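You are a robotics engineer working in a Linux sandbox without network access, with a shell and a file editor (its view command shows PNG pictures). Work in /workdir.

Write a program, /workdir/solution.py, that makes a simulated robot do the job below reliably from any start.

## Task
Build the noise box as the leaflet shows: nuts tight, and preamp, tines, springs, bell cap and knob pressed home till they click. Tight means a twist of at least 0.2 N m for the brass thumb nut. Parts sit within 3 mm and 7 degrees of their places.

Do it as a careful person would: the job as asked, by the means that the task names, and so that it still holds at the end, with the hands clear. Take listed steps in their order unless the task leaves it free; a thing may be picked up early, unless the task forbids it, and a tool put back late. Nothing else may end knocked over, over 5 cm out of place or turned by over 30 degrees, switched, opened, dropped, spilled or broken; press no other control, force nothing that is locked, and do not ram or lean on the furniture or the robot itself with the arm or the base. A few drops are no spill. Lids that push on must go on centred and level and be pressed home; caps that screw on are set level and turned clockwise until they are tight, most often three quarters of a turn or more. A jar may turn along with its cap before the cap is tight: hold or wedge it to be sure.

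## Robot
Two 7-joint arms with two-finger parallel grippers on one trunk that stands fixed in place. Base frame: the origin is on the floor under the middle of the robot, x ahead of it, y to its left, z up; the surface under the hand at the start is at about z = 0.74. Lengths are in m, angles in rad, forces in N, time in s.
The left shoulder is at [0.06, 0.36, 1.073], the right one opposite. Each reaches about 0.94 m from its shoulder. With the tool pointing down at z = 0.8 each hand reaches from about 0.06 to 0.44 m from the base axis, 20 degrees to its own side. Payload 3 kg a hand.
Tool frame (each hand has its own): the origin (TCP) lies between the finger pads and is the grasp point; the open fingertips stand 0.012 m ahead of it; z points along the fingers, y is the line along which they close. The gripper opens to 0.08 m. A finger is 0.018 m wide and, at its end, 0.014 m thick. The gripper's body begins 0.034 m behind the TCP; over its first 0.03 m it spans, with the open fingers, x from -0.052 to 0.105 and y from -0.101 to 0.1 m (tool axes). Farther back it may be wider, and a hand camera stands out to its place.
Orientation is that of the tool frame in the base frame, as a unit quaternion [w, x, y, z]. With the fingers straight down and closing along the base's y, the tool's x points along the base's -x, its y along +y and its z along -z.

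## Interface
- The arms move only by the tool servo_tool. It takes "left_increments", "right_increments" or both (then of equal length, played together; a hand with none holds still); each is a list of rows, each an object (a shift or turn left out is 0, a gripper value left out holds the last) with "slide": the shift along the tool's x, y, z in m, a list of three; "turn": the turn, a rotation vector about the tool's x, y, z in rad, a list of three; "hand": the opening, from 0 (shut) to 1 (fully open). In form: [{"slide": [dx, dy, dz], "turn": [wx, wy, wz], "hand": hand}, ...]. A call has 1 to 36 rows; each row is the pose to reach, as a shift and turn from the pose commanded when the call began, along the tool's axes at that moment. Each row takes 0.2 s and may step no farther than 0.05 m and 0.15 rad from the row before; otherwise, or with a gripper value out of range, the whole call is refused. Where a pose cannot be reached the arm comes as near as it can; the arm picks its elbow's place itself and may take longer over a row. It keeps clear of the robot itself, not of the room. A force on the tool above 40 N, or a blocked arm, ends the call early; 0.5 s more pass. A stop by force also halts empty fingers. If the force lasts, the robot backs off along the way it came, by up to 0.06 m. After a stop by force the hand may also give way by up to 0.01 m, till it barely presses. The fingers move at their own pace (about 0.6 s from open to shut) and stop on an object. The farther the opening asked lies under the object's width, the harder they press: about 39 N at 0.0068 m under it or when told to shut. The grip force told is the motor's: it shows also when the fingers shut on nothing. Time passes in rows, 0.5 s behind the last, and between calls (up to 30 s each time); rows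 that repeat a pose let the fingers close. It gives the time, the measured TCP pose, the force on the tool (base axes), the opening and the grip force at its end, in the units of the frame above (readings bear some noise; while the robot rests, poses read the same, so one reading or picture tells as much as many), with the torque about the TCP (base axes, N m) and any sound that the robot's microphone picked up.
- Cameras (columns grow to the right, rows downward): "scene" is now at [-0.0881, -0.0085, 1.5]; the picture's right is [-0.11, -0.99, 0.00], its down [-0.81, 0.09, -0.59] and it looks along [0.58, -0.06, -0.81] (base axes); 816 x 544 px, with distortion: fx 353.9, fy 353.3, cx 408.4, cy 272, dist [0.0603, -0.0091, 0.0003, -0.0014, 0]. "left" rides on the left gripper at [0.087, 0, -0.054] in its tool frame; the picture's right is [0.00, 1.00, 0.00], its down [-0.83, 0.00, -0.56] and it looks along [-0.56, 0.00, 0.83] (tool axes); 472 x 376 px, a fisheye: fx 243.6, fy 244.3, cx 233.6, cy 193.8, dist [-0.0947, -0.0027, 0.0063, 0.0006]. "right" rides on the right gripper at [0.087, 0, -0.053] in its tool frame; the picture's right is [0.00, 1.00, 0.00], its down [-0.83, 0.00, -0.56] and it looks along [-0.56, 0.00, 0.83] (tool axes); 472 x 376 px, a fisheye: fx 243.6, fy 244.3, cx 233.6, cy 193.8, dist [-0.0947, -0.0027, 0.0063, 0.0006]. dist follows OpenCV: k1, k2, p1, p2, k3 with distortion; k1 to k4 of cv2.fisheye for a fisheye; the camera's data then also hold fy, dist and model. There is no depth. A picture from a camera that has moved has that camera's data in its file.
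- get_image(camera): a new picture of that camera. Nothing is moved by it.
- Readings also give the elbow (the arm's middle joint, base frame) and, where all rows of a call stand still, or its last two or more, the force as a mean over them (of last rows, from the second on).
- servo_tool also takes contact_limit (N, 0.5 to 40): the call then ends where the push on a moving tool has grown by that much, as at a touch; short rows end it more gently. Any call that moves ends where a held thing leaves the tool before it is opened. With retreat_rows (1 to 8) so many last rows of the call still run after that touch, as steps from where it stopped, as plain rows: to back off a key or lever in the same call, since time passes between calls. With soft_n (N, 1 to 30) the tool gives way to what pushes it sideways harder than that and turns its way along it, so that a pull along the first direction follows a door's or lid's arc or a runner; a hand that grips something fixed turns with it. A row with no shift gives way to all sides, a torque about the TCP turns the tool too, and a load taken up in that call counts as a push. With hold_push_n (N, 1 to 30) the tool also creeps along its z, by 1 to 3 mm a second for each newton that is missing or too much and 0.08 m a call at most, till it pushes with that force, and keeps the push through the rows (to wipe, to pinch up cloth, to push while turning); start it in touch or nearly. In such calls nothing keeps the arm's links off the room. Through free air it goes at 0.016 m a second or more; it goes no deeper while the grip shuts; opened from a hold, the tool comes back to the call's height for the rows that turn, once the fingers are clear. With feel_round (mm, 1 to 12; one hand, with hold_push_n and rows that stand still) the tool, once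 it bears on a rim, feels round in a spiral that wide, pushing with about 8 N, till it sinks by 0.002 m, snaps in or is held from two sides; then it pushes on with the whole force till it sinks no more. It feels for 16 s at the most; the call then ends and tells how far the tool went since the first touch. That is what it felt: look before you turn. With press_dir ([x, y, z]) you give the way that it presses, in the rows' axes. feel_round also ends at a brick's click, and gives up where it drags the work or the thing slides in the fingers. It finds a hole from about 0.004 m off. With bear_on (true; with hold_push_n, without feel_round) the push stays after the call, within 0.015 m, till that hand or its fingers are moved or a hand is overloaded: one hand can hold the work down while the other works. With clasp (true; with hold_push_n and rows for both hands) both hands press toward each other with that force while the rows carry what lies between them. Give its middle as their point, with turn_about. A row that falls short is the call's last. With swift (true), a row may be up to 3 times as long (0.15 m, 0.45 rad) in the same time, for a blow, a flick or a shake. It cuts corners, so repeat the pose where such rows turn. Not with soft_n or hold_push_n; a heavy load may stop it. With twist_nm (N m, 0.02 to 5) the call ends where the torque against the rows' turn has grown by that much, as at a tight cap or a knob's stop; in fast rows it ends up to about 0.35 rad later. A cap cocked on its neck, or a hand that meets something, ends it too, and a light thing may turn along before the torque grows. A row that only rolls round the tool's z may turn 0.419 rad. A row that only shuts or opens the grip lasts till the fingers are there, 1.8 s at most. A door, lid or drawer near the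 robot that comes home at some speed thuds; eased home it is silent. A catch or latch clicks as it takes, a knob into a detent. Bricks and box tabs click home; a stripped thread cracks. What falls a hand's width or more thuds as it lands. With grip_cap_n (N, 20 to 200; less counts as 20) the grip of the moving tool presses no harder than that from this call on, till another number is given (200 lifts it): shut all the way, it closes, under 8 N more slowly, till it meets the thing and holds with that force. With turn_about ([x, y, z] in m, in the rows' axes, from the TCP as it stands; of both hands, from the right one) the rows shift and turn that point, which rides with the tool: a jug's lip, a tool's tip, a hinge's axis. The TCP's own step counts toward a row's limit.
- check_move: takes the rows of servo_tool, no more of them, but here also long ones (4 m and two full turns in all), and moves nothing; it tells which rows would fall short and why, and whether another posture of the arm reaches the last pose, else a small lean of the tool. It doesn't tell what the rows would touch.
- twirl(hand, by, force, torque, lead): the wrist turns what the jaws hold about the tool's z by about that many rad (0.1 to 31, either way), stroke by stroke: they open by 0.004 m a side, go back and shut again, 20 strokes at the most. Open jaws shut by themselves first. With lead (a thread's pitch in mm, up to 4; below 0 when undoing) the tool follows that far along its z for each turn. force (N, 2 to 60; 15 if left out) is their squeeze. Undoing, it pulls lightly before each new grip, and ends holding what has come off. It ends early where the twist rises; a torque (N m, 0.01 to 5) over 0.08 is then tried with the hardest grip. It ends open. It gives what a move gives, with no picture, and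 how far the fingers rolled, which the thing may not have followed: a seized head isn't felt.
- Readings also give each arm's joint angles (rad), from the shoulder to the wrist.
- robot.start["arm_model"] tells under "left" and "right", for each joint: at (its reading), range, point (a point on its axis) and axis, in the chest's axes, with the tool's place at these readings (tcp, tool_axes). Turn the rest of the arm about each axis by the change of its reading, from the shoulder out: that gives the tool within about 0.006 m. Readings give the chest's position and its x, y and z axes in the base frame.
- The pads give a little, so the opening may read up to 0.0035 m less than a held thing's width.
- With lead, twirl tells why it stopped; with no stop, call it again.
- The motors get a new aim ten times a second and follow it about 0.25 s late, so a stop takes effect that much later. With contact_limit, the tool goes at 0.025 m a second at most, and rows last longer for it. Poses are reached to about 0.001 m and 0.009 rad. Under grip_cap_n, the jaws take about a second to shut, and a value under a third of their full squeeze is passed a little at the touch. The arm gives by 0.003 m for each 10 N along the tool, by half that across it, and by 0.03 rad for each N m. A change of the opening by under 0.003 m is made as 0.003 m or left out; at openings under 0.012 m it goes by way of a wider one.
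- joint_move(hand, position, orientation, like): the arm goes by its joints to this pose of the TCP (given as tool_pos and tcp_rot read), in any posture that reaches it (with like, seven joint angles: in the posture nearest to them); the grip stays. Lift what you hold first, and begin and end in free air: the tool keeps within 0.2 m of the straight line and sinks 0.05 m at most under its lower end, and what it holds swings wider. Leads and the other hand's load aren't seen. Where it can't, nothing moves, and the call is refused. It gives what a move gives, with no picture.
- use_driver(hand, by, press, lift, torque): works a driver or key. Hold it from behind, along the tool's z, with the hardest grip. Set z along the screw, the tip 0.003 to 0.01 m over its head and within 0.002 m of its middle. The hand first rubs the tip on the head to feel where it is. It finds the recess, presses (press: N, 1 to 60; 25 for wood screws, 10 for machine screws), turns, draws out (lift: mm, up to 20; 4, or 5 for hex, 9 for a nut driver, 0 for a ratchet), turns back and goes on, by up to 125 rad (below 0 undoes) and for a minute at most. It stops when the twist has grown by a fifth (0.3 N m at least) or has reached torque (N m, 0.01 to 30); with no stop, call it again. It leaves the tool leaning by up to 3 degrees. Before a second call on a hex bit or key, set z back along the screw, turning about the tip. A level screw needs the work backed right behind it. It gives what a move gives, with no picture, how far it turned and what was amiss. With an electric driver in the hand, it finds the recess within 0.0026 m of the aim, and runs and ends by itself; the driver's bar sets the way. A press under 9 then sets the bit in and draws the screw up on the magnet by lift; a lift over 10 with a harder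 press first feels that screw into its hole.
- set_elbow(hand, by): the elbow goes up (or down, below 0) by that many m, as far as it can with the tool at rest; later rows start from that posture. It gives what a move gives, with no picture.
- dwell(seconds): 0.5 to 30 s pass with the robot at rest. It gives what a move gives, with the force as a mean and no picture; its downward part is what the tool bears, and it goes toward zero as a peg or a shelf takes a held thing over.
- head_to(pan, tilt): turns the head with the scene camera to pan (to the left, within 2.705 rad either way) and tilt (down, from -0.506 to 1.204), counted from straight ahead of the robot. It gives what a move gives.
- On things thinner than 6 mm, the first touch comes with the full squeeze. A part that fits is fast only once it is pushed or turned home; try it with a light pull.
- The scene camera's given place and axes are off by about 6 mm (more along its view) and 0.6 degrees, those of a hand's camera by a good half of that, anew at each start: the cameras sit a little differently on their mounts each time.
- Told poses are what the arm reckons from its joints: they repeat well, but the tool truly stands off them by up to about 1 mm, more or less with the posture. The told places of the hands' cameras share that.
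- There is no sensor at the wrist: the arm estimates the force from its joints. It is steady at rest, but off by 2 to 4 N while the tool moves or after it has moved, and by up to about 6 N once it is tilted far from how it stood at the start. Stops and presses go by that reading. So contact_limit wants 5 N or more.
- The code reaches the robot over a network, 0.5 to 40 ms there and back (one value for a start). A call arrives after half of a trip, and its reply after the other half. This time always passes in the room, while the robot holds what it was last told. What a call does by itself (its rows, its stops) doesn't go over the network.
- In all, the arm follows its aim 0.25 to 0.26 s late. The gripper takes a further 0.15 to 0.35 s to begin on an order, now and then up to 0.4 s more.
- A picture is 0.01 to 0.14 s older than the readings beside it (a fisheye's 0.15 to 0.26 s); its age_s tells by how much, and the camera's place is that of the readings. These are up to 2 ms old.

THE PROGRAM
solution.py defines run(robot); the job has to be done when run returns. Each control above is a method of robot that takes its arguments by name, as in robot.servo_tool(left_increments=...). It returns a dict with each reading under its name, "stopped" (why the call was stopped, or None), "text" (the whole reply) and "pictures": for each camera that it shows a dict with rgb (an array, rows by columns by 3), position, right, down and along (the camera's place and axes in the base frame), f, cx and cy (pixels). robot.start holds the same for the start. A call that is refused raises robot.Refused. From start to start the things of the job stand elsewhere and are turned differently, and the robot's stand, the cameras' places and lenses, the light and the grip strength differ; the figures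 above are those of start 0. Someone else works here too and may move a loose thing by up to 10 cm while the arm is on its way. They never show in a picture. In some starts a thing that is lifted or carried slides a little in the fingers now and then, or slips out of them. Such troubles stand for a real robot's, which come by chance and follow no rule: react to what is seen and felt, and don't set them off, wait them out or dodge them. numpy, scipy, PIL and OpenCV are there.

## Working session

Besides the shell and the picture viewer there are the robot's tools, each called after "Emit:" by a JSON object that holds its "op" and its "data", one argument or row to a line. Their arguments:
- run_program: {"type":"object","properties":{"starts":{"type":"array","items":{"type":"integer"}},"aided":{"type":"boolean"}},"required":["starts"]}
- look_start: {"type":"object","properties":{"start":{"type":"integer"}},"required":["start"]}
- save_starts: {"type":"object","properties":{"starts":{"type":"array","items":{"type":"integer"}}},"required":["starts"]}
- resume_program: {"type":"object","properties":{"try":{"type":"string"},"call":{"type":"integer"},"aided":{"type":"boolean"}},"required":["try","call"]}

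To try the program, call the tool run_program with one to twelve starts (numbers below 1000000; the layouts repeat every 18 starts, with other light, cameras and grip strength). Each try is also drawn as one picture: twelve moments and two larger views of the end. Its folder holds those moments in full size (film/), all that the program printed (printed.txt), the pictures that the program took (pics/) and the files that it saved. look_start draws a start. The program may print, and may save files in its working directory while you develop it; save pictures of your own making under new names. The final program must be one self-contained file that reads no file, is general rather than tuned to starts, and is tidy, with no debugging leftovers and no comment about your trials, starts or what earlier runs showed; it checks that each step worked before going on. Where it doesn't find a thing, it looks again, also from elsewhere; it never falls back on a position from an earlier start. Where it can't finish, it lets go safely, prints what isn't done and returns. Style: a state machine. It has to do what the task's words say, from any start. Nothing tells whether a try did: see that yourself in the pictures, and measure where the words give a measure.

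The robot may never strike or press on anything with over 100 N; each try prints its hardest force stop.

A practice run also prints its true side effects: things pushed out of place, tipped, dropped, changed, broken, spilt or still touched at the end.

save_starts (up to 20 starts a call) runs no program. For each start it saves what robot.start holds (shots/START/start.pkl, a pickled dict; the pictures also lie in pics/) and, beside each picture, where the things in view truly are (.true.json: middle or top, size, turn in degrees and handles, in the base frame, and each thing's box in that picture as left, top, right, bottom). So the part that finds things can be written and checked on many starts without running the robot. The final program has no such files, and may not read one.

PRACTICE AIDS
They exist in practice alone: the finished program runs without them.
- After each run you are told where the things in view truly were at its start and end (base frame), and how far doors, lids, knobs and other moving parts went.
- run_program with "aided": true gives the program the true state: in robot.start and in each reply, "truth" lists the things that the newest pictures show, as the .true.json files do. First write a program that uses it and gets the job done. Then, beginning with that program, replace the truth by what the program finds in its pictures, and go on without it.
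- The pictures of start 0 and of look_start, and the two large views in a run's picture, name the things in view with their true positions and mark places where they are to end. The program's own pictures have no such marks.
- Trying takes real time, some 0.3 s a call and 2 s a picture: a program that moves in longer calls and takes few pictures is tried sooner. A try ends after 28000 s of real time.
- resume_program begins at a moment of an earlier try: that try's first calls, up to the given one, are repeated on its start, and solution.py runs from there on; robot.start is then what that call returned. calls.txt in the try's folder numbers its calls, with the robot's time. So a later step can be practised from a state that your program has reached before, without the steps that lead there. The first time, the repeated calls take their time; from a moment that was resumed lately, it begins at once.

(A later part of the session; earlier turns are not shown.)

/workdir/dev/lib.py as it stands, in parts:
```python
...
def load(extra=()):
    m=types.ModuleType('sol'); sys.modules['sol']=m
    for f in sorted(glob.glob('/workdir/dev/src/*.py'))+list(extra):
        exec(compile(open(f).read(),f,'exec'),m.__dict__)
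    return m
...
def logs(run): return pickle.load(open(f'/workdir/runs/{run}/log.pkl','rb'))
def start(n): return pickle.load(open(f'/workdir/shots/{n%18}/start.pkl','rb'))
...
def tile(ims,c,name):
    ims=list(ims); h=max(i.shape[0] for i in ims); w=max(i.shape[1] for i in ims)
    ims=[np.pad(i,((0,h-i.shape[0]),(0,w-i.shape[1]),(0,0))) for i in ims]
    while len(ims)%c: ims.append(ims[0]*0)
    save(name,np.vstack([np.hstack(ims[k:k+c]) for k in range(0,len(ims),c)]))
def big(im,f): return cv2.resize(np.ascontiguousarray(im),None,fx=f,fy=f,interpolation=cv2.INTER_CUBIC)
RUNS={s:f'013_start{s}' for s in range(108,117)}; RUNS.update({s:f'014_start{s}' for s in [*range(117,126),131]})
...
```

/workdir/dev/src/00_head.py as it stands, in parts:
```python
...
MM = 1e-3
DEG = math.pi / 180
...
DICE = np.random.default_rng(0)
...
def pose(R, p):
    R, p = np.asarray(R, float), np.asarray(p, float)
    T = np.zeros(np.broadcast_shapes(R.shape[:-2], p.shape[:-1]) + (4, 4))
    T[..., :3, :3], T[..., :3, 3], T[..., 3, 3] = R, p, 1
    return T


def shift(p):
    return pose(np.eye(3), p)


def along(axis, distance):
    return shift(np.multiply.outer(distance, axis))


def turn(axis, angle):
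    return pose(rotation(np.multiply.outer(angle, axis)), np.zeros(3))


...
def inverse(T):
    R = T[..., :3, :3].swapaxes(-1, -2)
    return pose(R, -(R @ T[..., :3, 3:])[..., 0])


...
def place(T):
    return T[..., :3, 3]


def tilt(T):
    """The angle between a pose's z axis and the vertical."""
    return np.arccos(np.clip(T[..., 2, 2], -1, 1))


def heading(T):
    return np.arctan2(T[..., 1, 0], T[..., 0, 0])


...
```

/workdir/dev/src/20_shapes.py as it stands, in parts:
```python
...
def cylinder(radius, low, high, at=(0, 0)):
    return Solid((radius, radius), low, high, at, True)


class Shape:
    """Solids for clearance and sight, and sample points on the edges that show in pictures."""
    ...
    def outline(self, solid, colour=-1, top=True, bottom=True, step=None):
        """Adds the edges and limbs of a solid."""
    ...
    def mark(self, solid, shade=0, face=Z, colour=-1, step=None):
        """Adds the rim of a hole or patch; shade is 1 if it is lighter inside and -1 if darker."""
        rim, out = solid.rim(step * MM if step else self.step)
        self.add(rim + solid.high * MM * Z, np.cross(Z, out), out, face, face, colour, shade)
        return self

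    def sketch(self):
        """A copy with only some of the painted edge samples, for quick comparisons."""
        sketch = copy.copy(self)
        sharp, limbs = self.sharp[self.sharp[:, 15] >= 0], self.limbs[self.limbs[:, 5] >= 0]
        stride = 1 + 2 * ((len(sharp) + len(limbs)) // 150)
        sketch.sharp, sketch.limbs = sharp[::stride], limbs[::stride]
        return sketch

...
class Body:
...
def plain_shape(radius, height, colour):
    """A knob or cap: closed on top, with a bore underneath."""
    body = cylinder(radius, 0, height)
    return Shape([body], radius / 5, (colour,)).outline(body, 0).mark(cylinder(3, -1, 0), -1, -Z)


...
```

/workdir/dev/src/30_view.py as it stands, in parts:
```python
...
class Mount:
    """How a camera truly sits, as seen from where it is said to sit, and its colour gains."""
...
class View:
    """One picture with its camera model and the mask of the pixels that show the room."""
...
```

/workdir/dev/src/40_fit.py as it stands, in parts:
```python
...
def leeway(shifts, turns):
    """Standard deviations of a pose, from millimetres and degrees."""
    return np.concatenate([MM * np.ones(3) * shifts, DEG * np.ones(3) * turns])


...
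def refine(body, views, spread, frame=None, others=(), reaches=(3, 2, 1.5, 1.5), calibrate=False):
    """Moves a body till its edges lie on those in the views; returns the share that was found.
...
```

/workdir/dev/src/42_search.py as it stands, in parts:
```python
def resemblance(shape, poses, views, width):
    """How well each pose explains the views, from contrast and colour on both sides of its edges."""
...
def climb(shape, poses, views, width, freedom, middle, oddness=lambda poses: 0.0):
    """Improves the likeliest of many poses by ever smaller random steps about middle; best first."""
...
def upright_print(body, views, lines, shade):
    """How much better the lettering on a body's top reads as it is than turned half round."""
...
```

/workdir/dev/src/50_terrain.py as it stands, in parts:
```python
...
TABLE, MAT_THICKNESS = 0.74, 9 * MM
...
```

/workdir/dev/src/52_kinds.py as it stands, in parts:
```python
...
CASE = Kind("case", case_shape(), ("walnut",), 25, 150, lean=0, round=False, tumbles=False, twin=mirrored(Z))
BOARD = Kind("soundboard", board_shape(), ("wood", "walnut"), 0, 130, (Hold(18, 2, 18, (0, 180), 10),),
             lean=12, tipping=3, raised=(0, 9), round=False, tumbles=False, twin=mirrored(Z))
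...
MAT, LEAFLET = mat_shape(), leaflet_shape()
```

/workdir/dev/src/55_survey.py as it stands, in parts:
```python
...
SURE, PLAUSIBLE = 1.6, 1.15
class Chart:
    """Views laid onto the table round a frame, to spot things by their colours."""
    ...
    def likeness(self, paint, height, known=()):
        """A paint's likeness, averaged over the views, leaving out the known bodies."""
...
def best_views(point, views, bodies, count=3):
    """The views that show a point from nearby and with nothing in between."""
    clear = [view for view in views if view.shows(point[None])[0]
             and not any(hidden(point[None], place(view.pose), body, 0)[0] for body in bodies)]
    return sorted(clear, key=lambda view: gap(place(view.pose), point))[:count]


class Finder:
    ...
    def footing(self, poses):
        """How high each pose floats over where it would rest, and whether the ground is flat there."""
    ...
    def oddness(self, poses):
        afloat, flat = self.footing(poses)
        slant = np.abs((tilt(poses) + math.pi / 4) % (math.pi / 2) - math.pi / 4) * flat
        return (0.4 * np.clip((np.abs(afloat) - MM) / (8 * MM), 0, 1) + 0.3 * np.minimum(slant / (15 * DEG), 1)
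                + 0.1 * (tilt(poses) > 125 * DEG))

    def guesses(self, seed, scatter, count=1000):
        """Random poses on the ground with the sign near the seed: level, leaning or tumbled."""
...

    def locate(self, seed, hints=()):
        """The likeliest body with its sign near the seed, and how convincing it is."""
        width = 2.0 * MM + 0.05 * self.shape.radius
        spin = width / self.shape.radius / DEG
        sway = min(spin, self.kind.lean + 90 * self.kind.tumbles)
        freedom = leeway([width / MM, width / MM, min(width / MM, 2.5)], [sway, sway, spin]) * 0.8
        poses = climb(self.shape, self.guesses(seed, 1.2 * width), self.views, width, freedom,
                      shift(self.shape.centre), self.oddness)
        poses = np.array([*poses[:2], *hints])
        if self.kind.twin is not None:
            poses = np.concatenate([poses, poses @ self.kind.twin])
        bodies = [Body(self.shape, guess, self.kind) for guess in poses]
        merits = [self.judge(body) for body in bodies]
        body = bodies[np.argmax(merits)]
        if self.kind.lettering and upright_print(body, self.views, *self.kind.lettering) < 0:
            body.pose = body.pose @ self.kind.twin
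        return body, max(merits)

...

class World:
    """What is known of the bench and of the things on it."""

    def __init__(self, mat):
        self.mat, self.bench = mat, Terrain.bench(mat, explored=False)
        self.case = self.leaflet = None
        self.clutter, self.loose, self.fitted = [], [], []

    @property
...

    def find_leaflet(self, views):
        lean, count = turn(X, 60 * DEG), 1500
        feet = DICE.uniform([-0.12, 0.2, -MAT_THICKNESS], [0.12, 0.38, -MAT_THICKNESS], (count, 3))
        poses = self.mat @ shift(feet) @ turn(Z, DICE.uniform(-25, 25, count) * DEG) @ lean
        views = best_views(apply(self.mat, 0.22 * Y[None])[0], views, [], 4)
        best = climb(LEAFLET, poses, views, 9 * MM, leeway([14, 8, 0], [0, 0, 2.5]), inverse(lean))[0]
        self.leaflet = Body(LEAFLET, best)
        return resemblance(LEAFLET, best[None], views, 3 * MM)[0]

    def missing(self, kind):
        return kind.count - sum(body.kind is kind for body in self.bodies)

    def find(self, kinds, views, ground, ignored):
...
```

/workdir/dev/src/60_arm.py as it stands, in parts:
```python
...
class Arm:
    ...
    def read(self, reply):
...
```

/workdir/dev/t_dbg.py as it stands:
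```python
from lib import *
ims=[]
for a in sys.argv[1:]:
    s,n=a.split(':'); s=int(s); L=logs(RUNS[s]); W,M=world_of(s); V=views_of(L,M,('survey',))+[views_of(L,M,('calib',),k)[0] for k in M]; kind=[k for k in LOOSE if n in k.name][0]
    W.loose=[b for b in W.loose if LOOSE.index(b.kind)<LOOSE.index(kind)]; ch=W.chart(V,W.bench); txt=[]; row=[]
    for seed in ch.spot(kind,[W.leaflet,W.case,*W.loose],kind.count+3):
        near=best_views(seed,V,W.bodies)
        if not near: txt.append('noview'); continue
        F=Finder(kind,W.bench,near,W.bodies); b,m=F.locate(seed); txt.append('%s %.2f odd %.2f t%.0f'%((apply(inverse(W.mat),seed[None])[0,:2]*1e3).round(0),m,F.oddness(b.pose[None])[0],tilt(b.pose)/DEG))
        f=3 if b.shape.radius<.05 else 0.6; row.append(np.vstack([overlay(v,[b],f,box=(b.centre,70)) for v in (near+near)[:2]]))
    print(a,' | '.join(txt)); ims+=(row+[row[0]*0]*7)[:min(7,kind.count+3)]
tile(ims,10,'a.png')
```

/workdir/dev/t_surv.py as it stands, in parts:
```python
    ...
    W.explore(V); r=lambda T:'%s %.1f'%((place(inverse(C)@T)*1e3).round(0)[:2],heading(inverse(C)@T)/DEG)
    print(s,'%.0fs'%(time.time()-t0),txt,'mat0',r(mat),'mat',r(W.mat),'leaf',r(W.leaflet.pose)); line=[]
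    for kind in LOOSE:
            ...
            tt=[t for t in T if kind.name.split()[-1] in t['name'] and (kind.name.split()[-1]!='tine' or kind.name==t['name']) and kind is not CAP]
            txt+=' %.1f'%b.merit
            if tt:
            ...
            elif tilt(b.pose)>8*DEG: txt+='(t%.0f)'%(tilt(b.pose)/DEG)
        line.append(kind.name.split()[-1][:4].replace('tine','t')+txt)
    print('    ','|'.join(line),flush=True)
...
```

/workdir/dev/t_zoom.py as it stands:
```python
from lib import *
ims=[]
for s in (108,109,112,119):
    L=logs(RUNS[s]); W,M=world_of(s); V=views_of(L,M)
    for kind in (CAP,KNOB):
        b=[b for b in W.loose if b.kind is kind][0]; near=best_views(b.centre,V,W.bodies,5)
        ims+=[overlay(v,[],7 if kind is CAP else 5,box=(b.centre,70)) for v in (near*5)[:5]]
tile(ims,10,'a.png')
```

View /workdir/tmp/a.png

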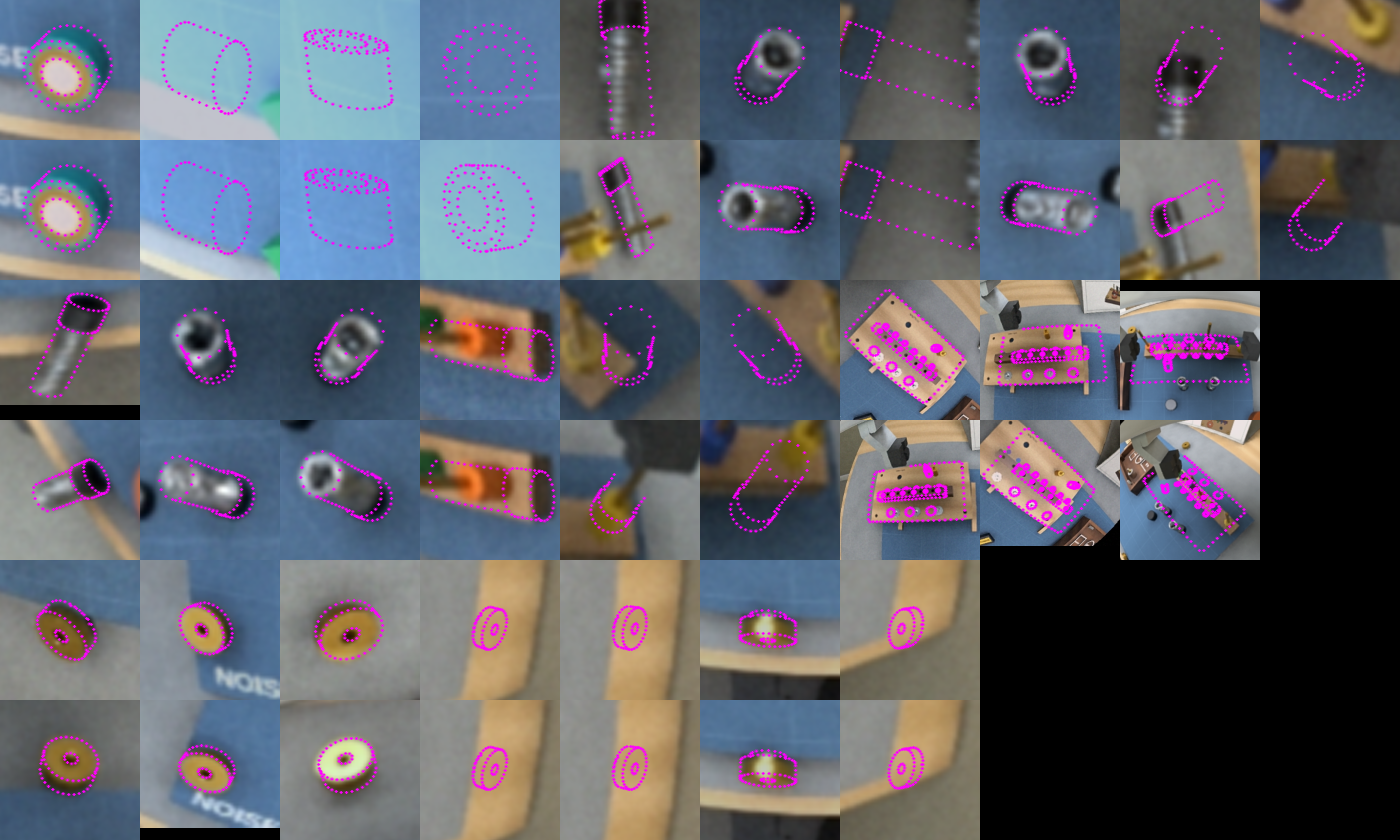

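```bash
cd /workdir/dev && sed -i 's/best_views(b.centre,V,W.bodies,5)/best_views(b.centre,V,[o for o in W.bodies if o is not b],5)/' t_zoom.py && python3 t_zoom.py && echo ok
```

```text
ok
```

View /workdir/tmp/a.png

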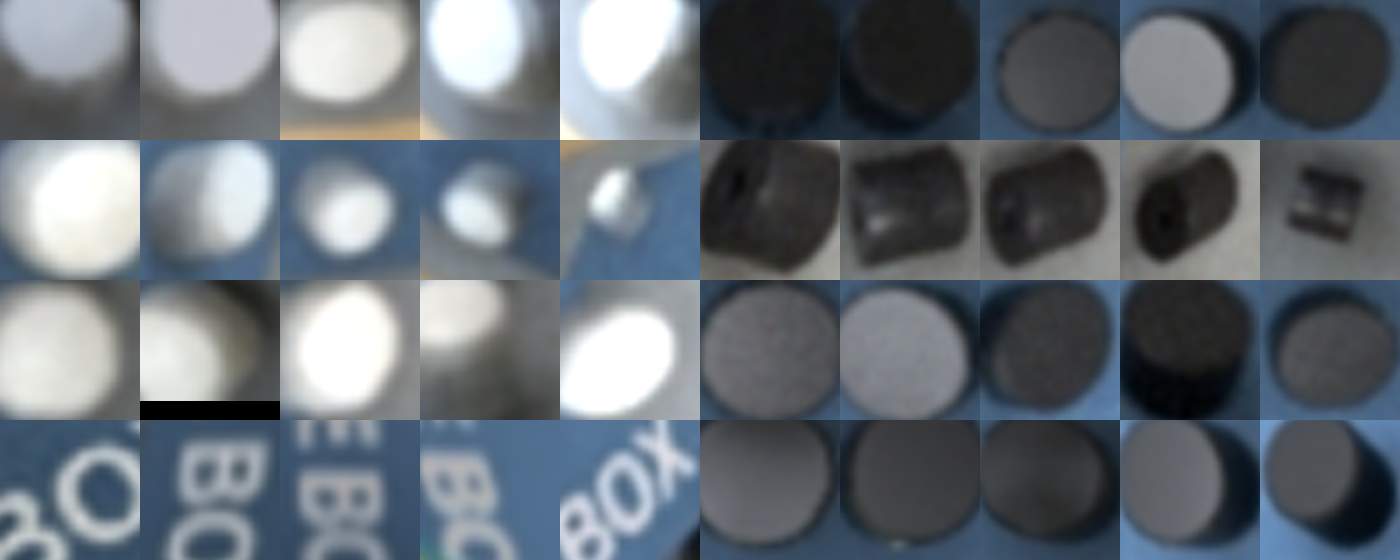

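```bash
cd /workdir/dev && python3 - <<'E'
def sub(f,a,b):
    t=open(f).read(); assert a in t,(f,a); open(f,'w').write(t.replace(a,b))
t=open('src/55_survey.py').read()
a=t.index('    def locate(self, seed'); b=t.index('class World:')
t=t[:a]+'''    def likely_poses(self, seed):
        width = 2.0 * MM + 0.05 * self.shape.radius
        spin = width / self.shape.radius / DEG
        sway = min(spin, self.kind.lean + 90 * self.kind.tumbles)
        freedom = leeway([width / MM, width / MM, min(width / MM, 2.5)], [sway, sway, spin]) * 0.8
        return climb(self.shape, self.guesses(seed, 1.2 * width), self.views, width, freedom,
                     shift(self.shape.centre), self.oddness)[:2]

    def locate(self, seed, hints=()):
        """The likeliest body with its sign near the seed, and how convincing it is."""
        best, merit = None, -np.inf
        for _ in range(3):
            poses = [*self.likely_poses(seed), *hints]
            if self.kind.twin is not None:
                poses += [guess @ self.kind.twin for guess in poses]
            best, merit = max([(best, merit)] + [self.judge(guess) for guess in poses], key=lambda pair: pair[1])
            if not 0.9 < merit < SURE:
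                break
            seed, hints = place(best.pose @ along(Z, self.kind.height * MM)), ()
        if self.kind.lettering and upright_print(best, self.views, *self.kind.lettering) < 0:
            best.pose = best.pose @ self.kind.twin
        return best, merit

    def judge(self, guess):
        """Fits a body closely, level if it may well stand so, and tells how convincing it is."""
        free = self.fit(guess, leeway(3, 5))
        if tilt(free[0].pose) > 40 * DEG or self.kind is BOARD:
            return free
        level = shift(free[0].centre) @ turn(Z, heading(free[0].pose)) @ shift(-self.shape.centre)
        level = self.fit(along(Z, -self.footing(level)[0]) @ level, leeway([3, 3, 0.5], [0.1, 0.1, 5]))
        return level if level[1] + 0.12 > free[1] or tilt(free[0].pose) < 3 * DEG else free

    def fit(self, guess, spread):
        body = Body(self.shape, guess, self.kind)
        share, poses = refine(body, self.views, spread, others=self.others), body.pose[None]
        return body, share + (resemblance(self.shape.sketch(), poses, self.views, 1.5 * MM) - self.oddness(poses))[0]


'''+t[b:]
a=t.index('    def find_leaflet'); b=t.index('    def missing')
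t=t[:a]+'''    def find_leaflet(self, views):
        lean, count, found = turn(X, 60 * DEG), 1500, []
        views = best_views(place(self.mat @ along(Y, 0.22)), views, [], 4)
        for _ in range(4):
            feet = DICE.uniform([-0.12, 0.2, -MAT_THICKNESS], [0.12, 0.38, -MAT_THICKNESS], (count, 3))
            poses = self.mat @ shift(feet) @ turn(Z, DICE.uniform(-25, 25, count) * DEG) @ lean
            found.append(climb(LEAFLET, poses, views, 9 * MM, leeway([14, 8, 0], [0, 0, 2.5]), inverse(lean))[0])
        merits = resemblance(LEAFLET, np.array(found), views, 4 * MM)
        self.leaflet = Body(LEAFLET, found[merits.argmax()])
        self.leaflet.merit = merits

'''+t[b:]
open('src/55_survey.py','w').write(t)
sub('src/52_kinds.py','("wood", "walnut"), 0, 130,','("wood", "walnut"), 0, 190,')
sub('src/20_shapes.py','''    return Shape([body], radius / 5, (colour,)).outline(body, 0).mark(cylinder(3, -1, 0), -1, -Z)''','''    shape = Shape([body], radius / 5, (colour,)).outline(body, 0).mark(cylinder(3, -1, 0), -1, -Z)
    return shape.mark(body, 1, colour=0) if colour == "white" else shape''')
sub('t_surv.py',"""print(s,'%.0fs'%(time.time()-t0),txt,'mat0',r(mat),'mat',r(W.mat),'leaf',r(W.leaflet.pose)); line=[]""","""line=['%d %.0fs mat %s leaf %s %s'%(s,time.time()-t0,r(W.mat),r(W.leaflet.pose),W.leaflet.merit.round(1))]""")
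sub('t_surv.py',"txt+=' %.1f'%b.merit","txt+=' %.1f'%b.merit*bool(b.merit<1.5)")
sub('t_surv.py',"line.append(kind","if txt: line.append(kind")
E
export OMP_NUM_THREADS=1 OPENBLAS_NUM_THREADS=1; (python3 t_surv.py 108 109 110 111 112 113 114 115 116 > ../tmp/o1 2>&1 &  python3 t_surv.py 117 118 119 120 121 122 123 124 125 131 > ../tmp/o2 2>&1; wait); cat ../tmp/o1 ../tmp/o2
```

```text
     108 58s mat [ -1. -46.] -0.4 leaf [-14. 215.] 0.2 [0.7 0.7 0.7 0.7]|spri 1.5
     109 34s mat [ -1. -45.] -0.7 leaf [ 20. 241.] 10.0 [0.5 0.5 0.5 0.5]|t 1.5|knob(t92)|spri 1.3
     110 32s mat [ -0. -45.] -0.8 leaf [  6. 210.] -1.7 [0.7 0.7 0.7 0.7]|spri 1.4
111 no mat
     112 45s mat [ -0. -45.] -0.6 leaf [ 40. 195.] 4.7 [0.9 0.9 0.9 0.9]|t 1.4|cap(t18)
113 no mat
     114 50s mat [ -1. -46.] -0.5 leaf [  0. 235.] 0.5 [0.7 0.7 0.7 0.7]|batt 1.4|t 1.4|t 1.4|knob(t75)|spriMISSING|cap 1.5(t95)
115 no mat
     116 31s mat [ -2. -46.] -0.6 leaf [ 31. 207.] 6.3 [0.7 0.7 0.7 0.7]|spri 1.4
     117 44s mat [ -0. -45.] -0.2 leaf [ 32. 185.] 1.0 [0.8 0.8 0.8 0.8]|t 1.5|t 1.4|nut(!4mm 91/90)|spriMISSING 1.5 1.3
     118 29s mat [  0. -45.] -0.5 leaf [ 26. 213.] 0.9 [0.7 0.7 0.7 0.7]|batt(!5mm 16/17)|spriMISSING 1.5
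     119 43s mat [  0. -45.] -0.8 leaf [ 25. 220.] 9.8 [0.7 0.7 0.7 0.6]|cap 1.4
     120 30s mat [  1. -46.] -0.7 leaf [ 13. 198.] 2.3 [0.7 0.7 0.7 0.7]|prea(!9mm 80/19)(yaw -68/-26)|puck 1.4
     121 32s mat [ -1. -45.] -0.4 leaf [-20. 204.] 1.1 [0.8 0.7 0.8 0.8]|spri 1.4|cap 1.3(t91)
     122 32s mat [ -0. -45.] -0.6 leaf [ 31. 238.] 9.2 [0.7 0.6 0.7 0.7]
     123 32s mat [ -1. -45.] -0.5 leaf [ -5. 183.] 0.9 [0.8 0.8 0.8 0.8]|prea(yaw 43/-137)|nut(!3mm 0/16)|knob(t24)
     124 29s mat [ -1. -45.] -0.5 leaf [ 15. 212.] -0.9 [0.7 0.7 0.7 0.7]|batt(!5mm 23/27)|spri 1.2
     125 39s mat [ -1. -45.] -0.6 leaf [-51. 238.] -18.2 [0.7 0.7 0.7 0.7]|nut(!3mm 28/16)(!6mm 98/49)|spri(!5mm 93/92)
     131 31s mat [ -0. -45.] -0.6 leaf [ -8. 182.] -2.0 [0.7 0.7 0.7 0.7]|puck(!9mm 0/0)|spri 1.4(!36mm 101/92)
```

```bash
cd /workdir/dev && python3 - <<'E'
from lib import *
ims=[]
for s in (111,113,115):
    L=logs(RUNS[s]); sv=View(L[-1]['picture'],Mount()); ch=Chart([sv],shift([0,0,.749]),(0.1,1.0),(-0.9,0.7)); print(sv.mount.gain)
    ims.append(big(sv.image[100:460,100:720],0.75)); ims.append(big(np.dstack([ch.likeness('mat',0.0)*255]*3).transpose(1,0,2)[::-1,::-1],0.72))
tile(ims[::2]+ims[1::2],3,'b.png')
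E
python3 t_dbg.py 114:spring 117:spring 118:spring 131:spring 120:preamp 131:puck 121:cap; python3 -c "
import cv2,numpy as np
a=cv2.imread('../tmp/a.png');b=cv2.imread('../tmp/b.png');w=max(a.shape[1],b.shape[1])
cv2.imwrite('../tmp/a.png',np.vstack([np.pad(i,((0,0),(0,w-i.shape[1]),(0,0))) for i in (a,b)]))"
```

```text
[0.927 0.87  0.83 ]
[1.063 1.021 1.019]
[0.764 0.768 0.829]
114:spring [ 100. -138.] 1.12 odd 0.00 t0 | [393. 115.] 0.93 odd 0.08 t84 | [560. 245.] 0.61 odd 0.02 t90 | [308.  32.] 1.53 odd 0.00 t0 | [250.  27.] 1.64 odd 0.00 t0 | [270.  95.] 0.63 odd 0.00 t0
117:spring [435. 185.] 1.33 odd 0.01 t90 | [-387.  185.] 0.67 odd 0.00 t69 | [153. 110.] 0.73 odd 0.17 t87 | [235.  32.] 1.43 odd 0.00 t0 | [-375.  215.] 0.60 odd 0.00 t85 | [415. 180.] 0.87 odd 0.17 t93
118:spring [-48. 187.] 1.58 odd 0.17 t91 | [235.  34.] 1.70 odd 0.00 t0 | [-448.  189.] 0.36 odd 0.03 t90 | [307.  34.] 1.69 odd 0.00 t0 | [152. 109.] 1.01 odd 0.01 t91 | [390. 119.] 1.09 odd 0.00 t7
131:spring [ 105. -170.] 1.43 odd 0.00 t102 | [392. 115.] 1.10 odd 0.00 t6 | [560. 245.] 0.74 odd 0.06 t89 | [307.  35.] 1.72 odd 0.00 t0 | [237.  37.] 1.71 odd 0.00 t0 | [-10. -30.] 0.53 odd 0.00 t0
120:preamp [-215. -163.] 1.80 odd 0.00 t99 | [-187. -188.] 1.56 odd 0.00 t28 | [218. 117.] 1.07 odd 0.02 t90
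131:puck [-285. -168.] 1.74 odd 0.00 t0
121:cap [-325. -143.] 1.20 odd 0.17 t92 | [-355. -143.] 1.32 odd 0.12 t91 | [ 183. -175.] 0.83 odd 0.04 t45 | [ 200. -178.] 0.69 odd 0.07 t88
```

View /workdir/tmp/a.png

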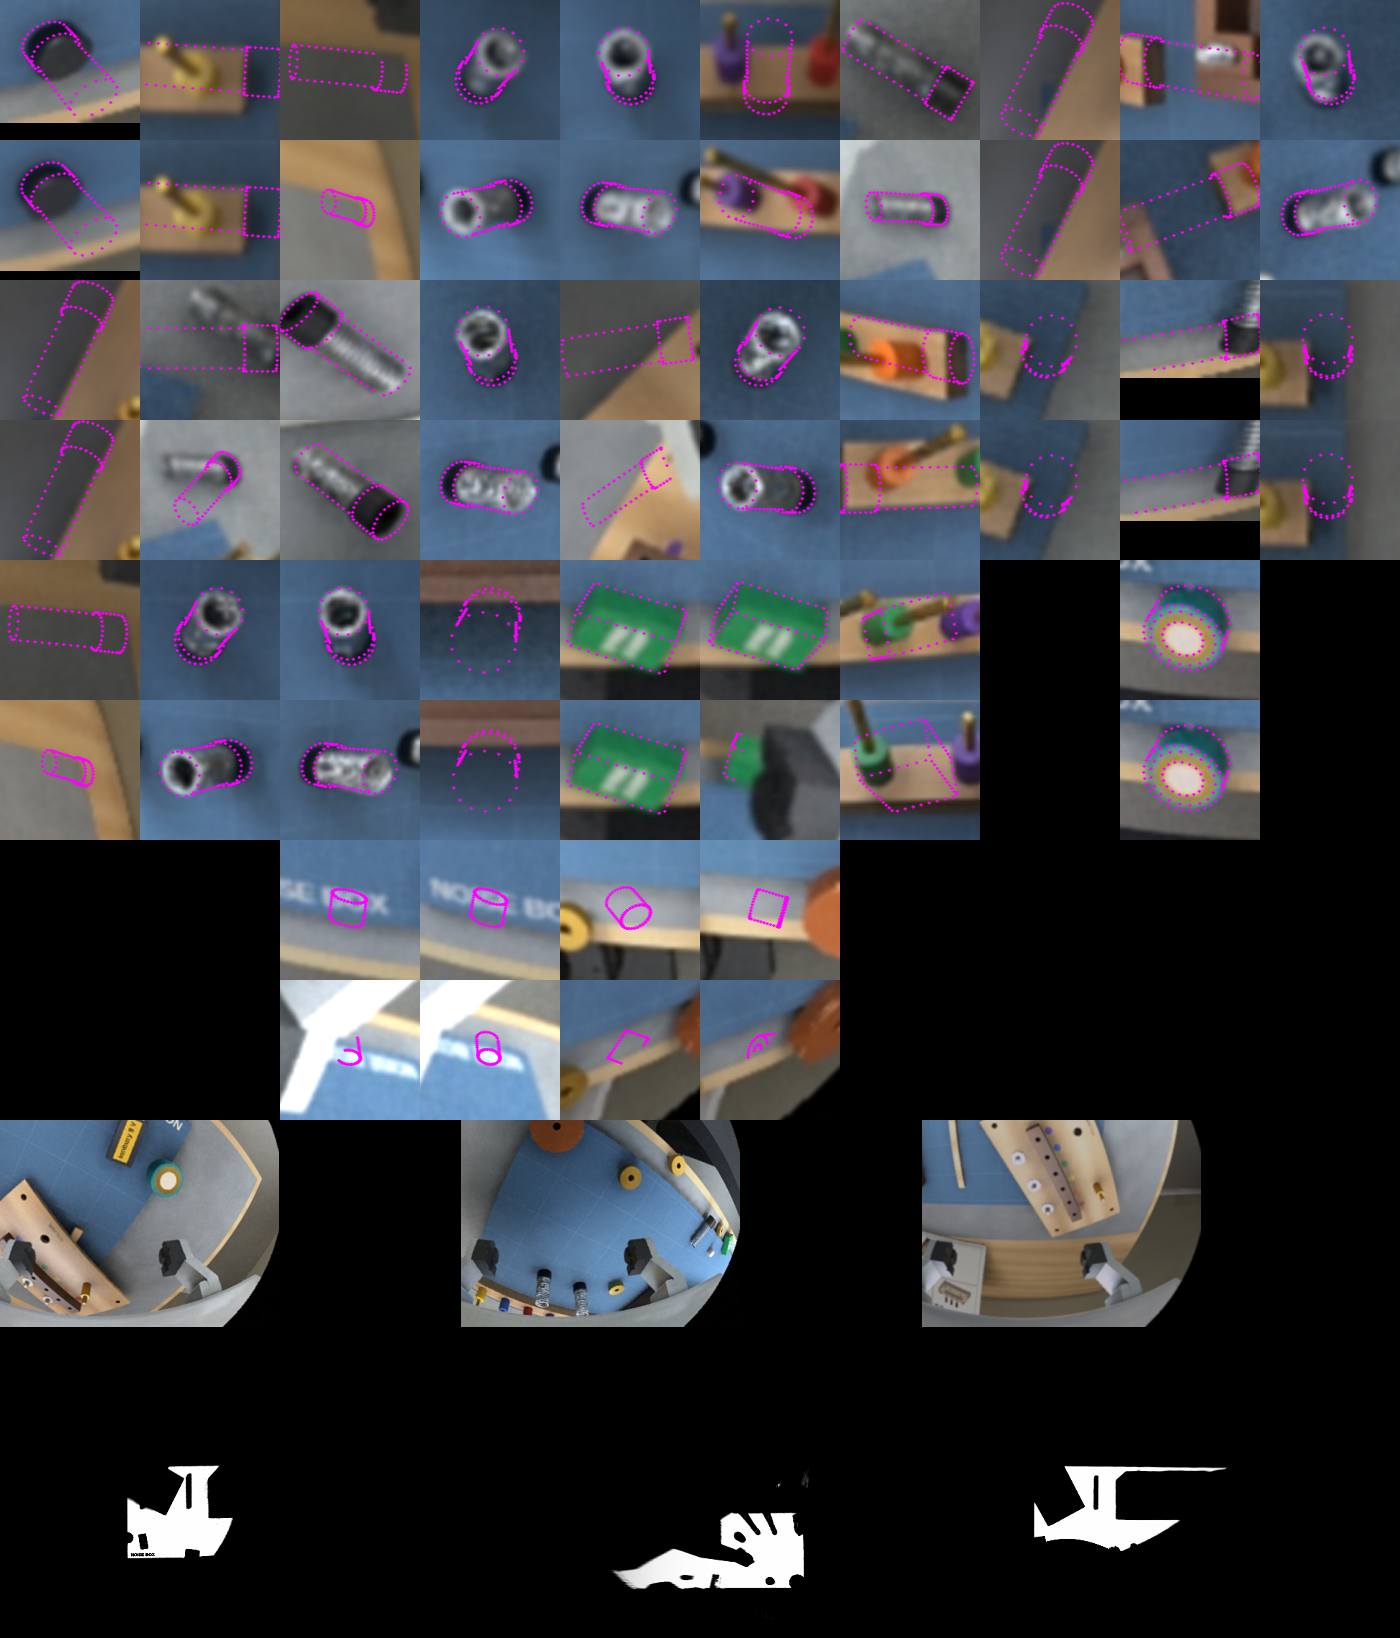

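```bash
cd /workdir && ls runs/014_start117 runs/014_start117/pics | head -20; cat runs/014_start117/pics/003_left.json; du -sh runs; df -h . | tail -1; grep -n "def still" -A4 dev/mv.py; python3 - <<'E'
import pickle,numpy as np
s=pickle.load(open('/workdir/shots/0/start.pkl','rb')); print(np.array(s['arm_model']['right']['range']).T, np.array(s['arm_model']['left']['range']).T)
E
sed -n '/^fwd\|^over t 392/,$p' runs/012*/printed.txt | tail -12 | cut -c1-200; grep -h "feel\|push\|touch\|truth" runs/00[567]*/printed.txt | cut -c1-210 | head -30
```

```text
runs/014_start117:
calls.txt
film
film.png
log.pkl
pics
printed.txt
solution.py

runs/014_start117/pics:
000_left.json
000_left.png
000_right.json
000_right.png
000_scene.json
000_scene.png
003_left.json
003_left.png
006_left.json
006_left.png
{"position": [0.6622, 0.2698, 1.0579], "right": [0.0023, 1.0, -0.0002], "down": [0.9686, -0.0021, 0.2488], "along": [0.2488, -0.0008, -0.9686], "f": 243.6, "cx": 233.6, "cy": 193.8, "fy": 244.3, "dist": [-0.0947, -0.0027, 0.0063, 0.0006], "model": "fisheye", "age_s": 0.219}1013M	runs
/dev/vda        252G  2.6G   79G   4% /
33:    def still(s,n,hand=None,**kw):
34-        r=s.robot.servo_tool(**{s.side+'_increments':[{'slide':[0,0,0]} if hand is None else {'hand':hand}]*n},**kw); s.take(r); return r
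35-    def grip(s,w,**kw): return s.still(1,hand=w/0.08,**kw)
36-    def jm(s,p,R):
37-        sw=[0,.7,-.7,1.4,-1.4]; P=np.array([p],float)
[[-2.86234 -1.72788 -2.86234  0.10472 -2.86234 -0.57596 -3.64774]
 [ 2.86234  1.72788  2.86234  3.03687  2.86234  3.12414  2.07694]] [[-2.86234 -1.72788 -2.86234  0.10472 -2.86234 -0.57596 -3.64774]
 [ 2.86234  1.72788  2.86234  3.03687  2.86234  3.12414  2.07694]]
jm right dt 1.8 dq 0.7 err [ 0.   0.5 -0.2] [-4.  0.  2.] qerr 0.08 c 0.01 
shut t 386.1 p [ 0.5474 -0.4298  0.8606] f [-0.4 -1.  -1.2] tq [0.12, -0.17, 0.14] w 0.0043 g 38.7 |  
jm right dt 2.1 dq 0.8 err [-0.4  0.4 -0.3] [-1.  1. -2.] qerr 0.10 c 0.00 
over t 392.1 p [ 0.4856 -0.0733  0.9269] f [ 0.3 -0.9 -2.6] tq [0.31, -0.15, -0.06] w 0.0043 g 38.9 |  
  want [ 0.4851 -0.0732  0.9045]
touch t 394.8 p [ 0.4852 -0.0737  0.9123] f [-1.  -0.6 -1.2] tq [0.08, -0.14, -0.01] w 0.0043 g 39.8 | row 10 (right hand): the force on the tool changed by as much as was asked 
feel t 408.4 p [ 0.4862 -0.0726  0.9067] f [ 0.8 -1.   0.5] tq [-0.02, 0.01, -0.09] w 0.0043 g 39.0 | row 4 (right hand): it sank and bears again, or is held from two sides {'the right tool went since
  truth [('soundboar', [0.475, -0.138, 0.81], -91.0, 0), ('red tine', [0.486, -0.073, 0.856], 34.0, 1)]
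push t 409.8 p [ 0.4887 -0.0708  0.9063] f [-4.  -1.1 29.4] tq [-0.09, 0.27, 0.01] w 0.0043 g 38.8 |  
short 0.0157 t 412.3 p [ 0.486  -0.0728  0.9212] f [-0.3 -0.6 -1.5] tq [0.17, -0.06, 0.13] w 0.0202 g 0.0 |  
  truth [('soundboar', [0.475, -0.138, 0.81], -91.0, 0), ('red tine', [0.486, -0.073, 0.856], 34.0, 1)]
.                                                                                                                                                                                                       
touch t 20.2 p [ 0.479  -0.0827  0.7838] f [ 1.3 -2.1  0.5] tq [0.35, 0.09, 0.02] w 0.0291 g 38.8 | row 6 (left hand): the force on the tool changed by as much as was asked 
feel t 22.6 p [ 0.4793 -0.0817  0.7796] f [-0.7 -2.7  1.3] tq [0.41, -0.13, 0.07] w 0.0291 g 38.7 | row 4 (left hand): it sank and bears again, or is held from two sides {'the left tool went since the first tou
the left tool went since the first touch: [0.0004, 0.001, -0.0041]
push t 24.4 p [ 0.4794 -0.0818  0.7796] f [-9.3  7.2 29.2] tq [0.59, 0.04, 0.07] w 0.0291 g 38.6 |  
  truth [([0.479, -0.082, 0.769], -89.0, 0)]
case push t 32.3 p [ 0.4772 -0.0392  0.7895] f [-0.2 -9.4  0.7] tq [0.24, -0.21, 0.16] w 0.0 g 29.3 |  
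  truth [([0.525, 0.152, 1.02], 161.0, 3)]
  truth [([0.48, -0.14, 0.84], -89.0, 0)]
touch t 55.8 p [ 0.4897 -0.1398  0.834 ] f [-1.  -0.8 -1.8] tq [0.11, -0.28, 0.1] w 0.0179 g 39.0 | row 5 (left hand): the force on the tool changed by as much as was asked 
feel t 61.2 p [ 0.4908 -0.137   0.8165] f [ 0.3 -2.  -1. ] tq [0.25, -0.05, 0.01] w 0.0179 g 38.9 | row 4 (left hand): it sank and bears again, or is held from two sides {'the left tool went since the first tou
touch t 62.6 p [ 0.4903 -0.1372  0.811 ] f [-0.6  3.6 -0.7] tq [-0.1, -0.14, 0.1] w 0.0179 g 38.6 | row 5 (left hand): the force on the tool changed by as much as was asked 
  truth [([0.48, -0.137, 0.81], -89.0, 0)]
touch t 94.4 p [ 0.4282 -0.2434  0.8239] f [ 0.7  0.9 -1.1] tq [-0.16, 0.11, 0.08] w 0.0 g 30.2 | row 9 (right hand): the force on the tool changed by as much as was asked 
feel t 99.5 p [ 0.4291 -0.243   0.8241] f [ 0.3 -0.8 -1.4] tq [0.04, -0.01, 0.02] w 0.0095 g 2.9 | row 4 (right hand): the force on the tool passed its limit at 40 N (the readings are from after the stop) {'the
  truth [([0.285, -0.204, 0.756], -92.0, 0), ([0.622, -0.058, 0.747], 118.0, 0), ([0.289, -0.411, 0.756], 64.0, 0), ([0.312, -0.364, 0.756], -102.0, 0)]
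  truth [([0.285, -0.204, 0.756], -92.0, 0), ([0.622, -0.058, 0.747], 118.0, 0), ([0.289, -0.411, 0.756], 64.0, 0), ([0.312, -0.364, 0.756], -102.0, 0)]
  truth [([0.285, -0.204, 0.756], -92.0, 0), ([0.622, -0.058, 0.747], 118.0, 0), ([0.289, -0.411, 0.756], 64.0, 0), ([0.312, -0.364, 0.756], -102.0, 0)]
  truth [([0.285, -0.204, 0.756], -92.0, 0), ([0.622, -0.058, 0.747], 118.0, 0), ([0.289, -0.411, 0.756], 64.0, 0), ([0.312, -0.364, 0.756], -102.0, 0)]
```

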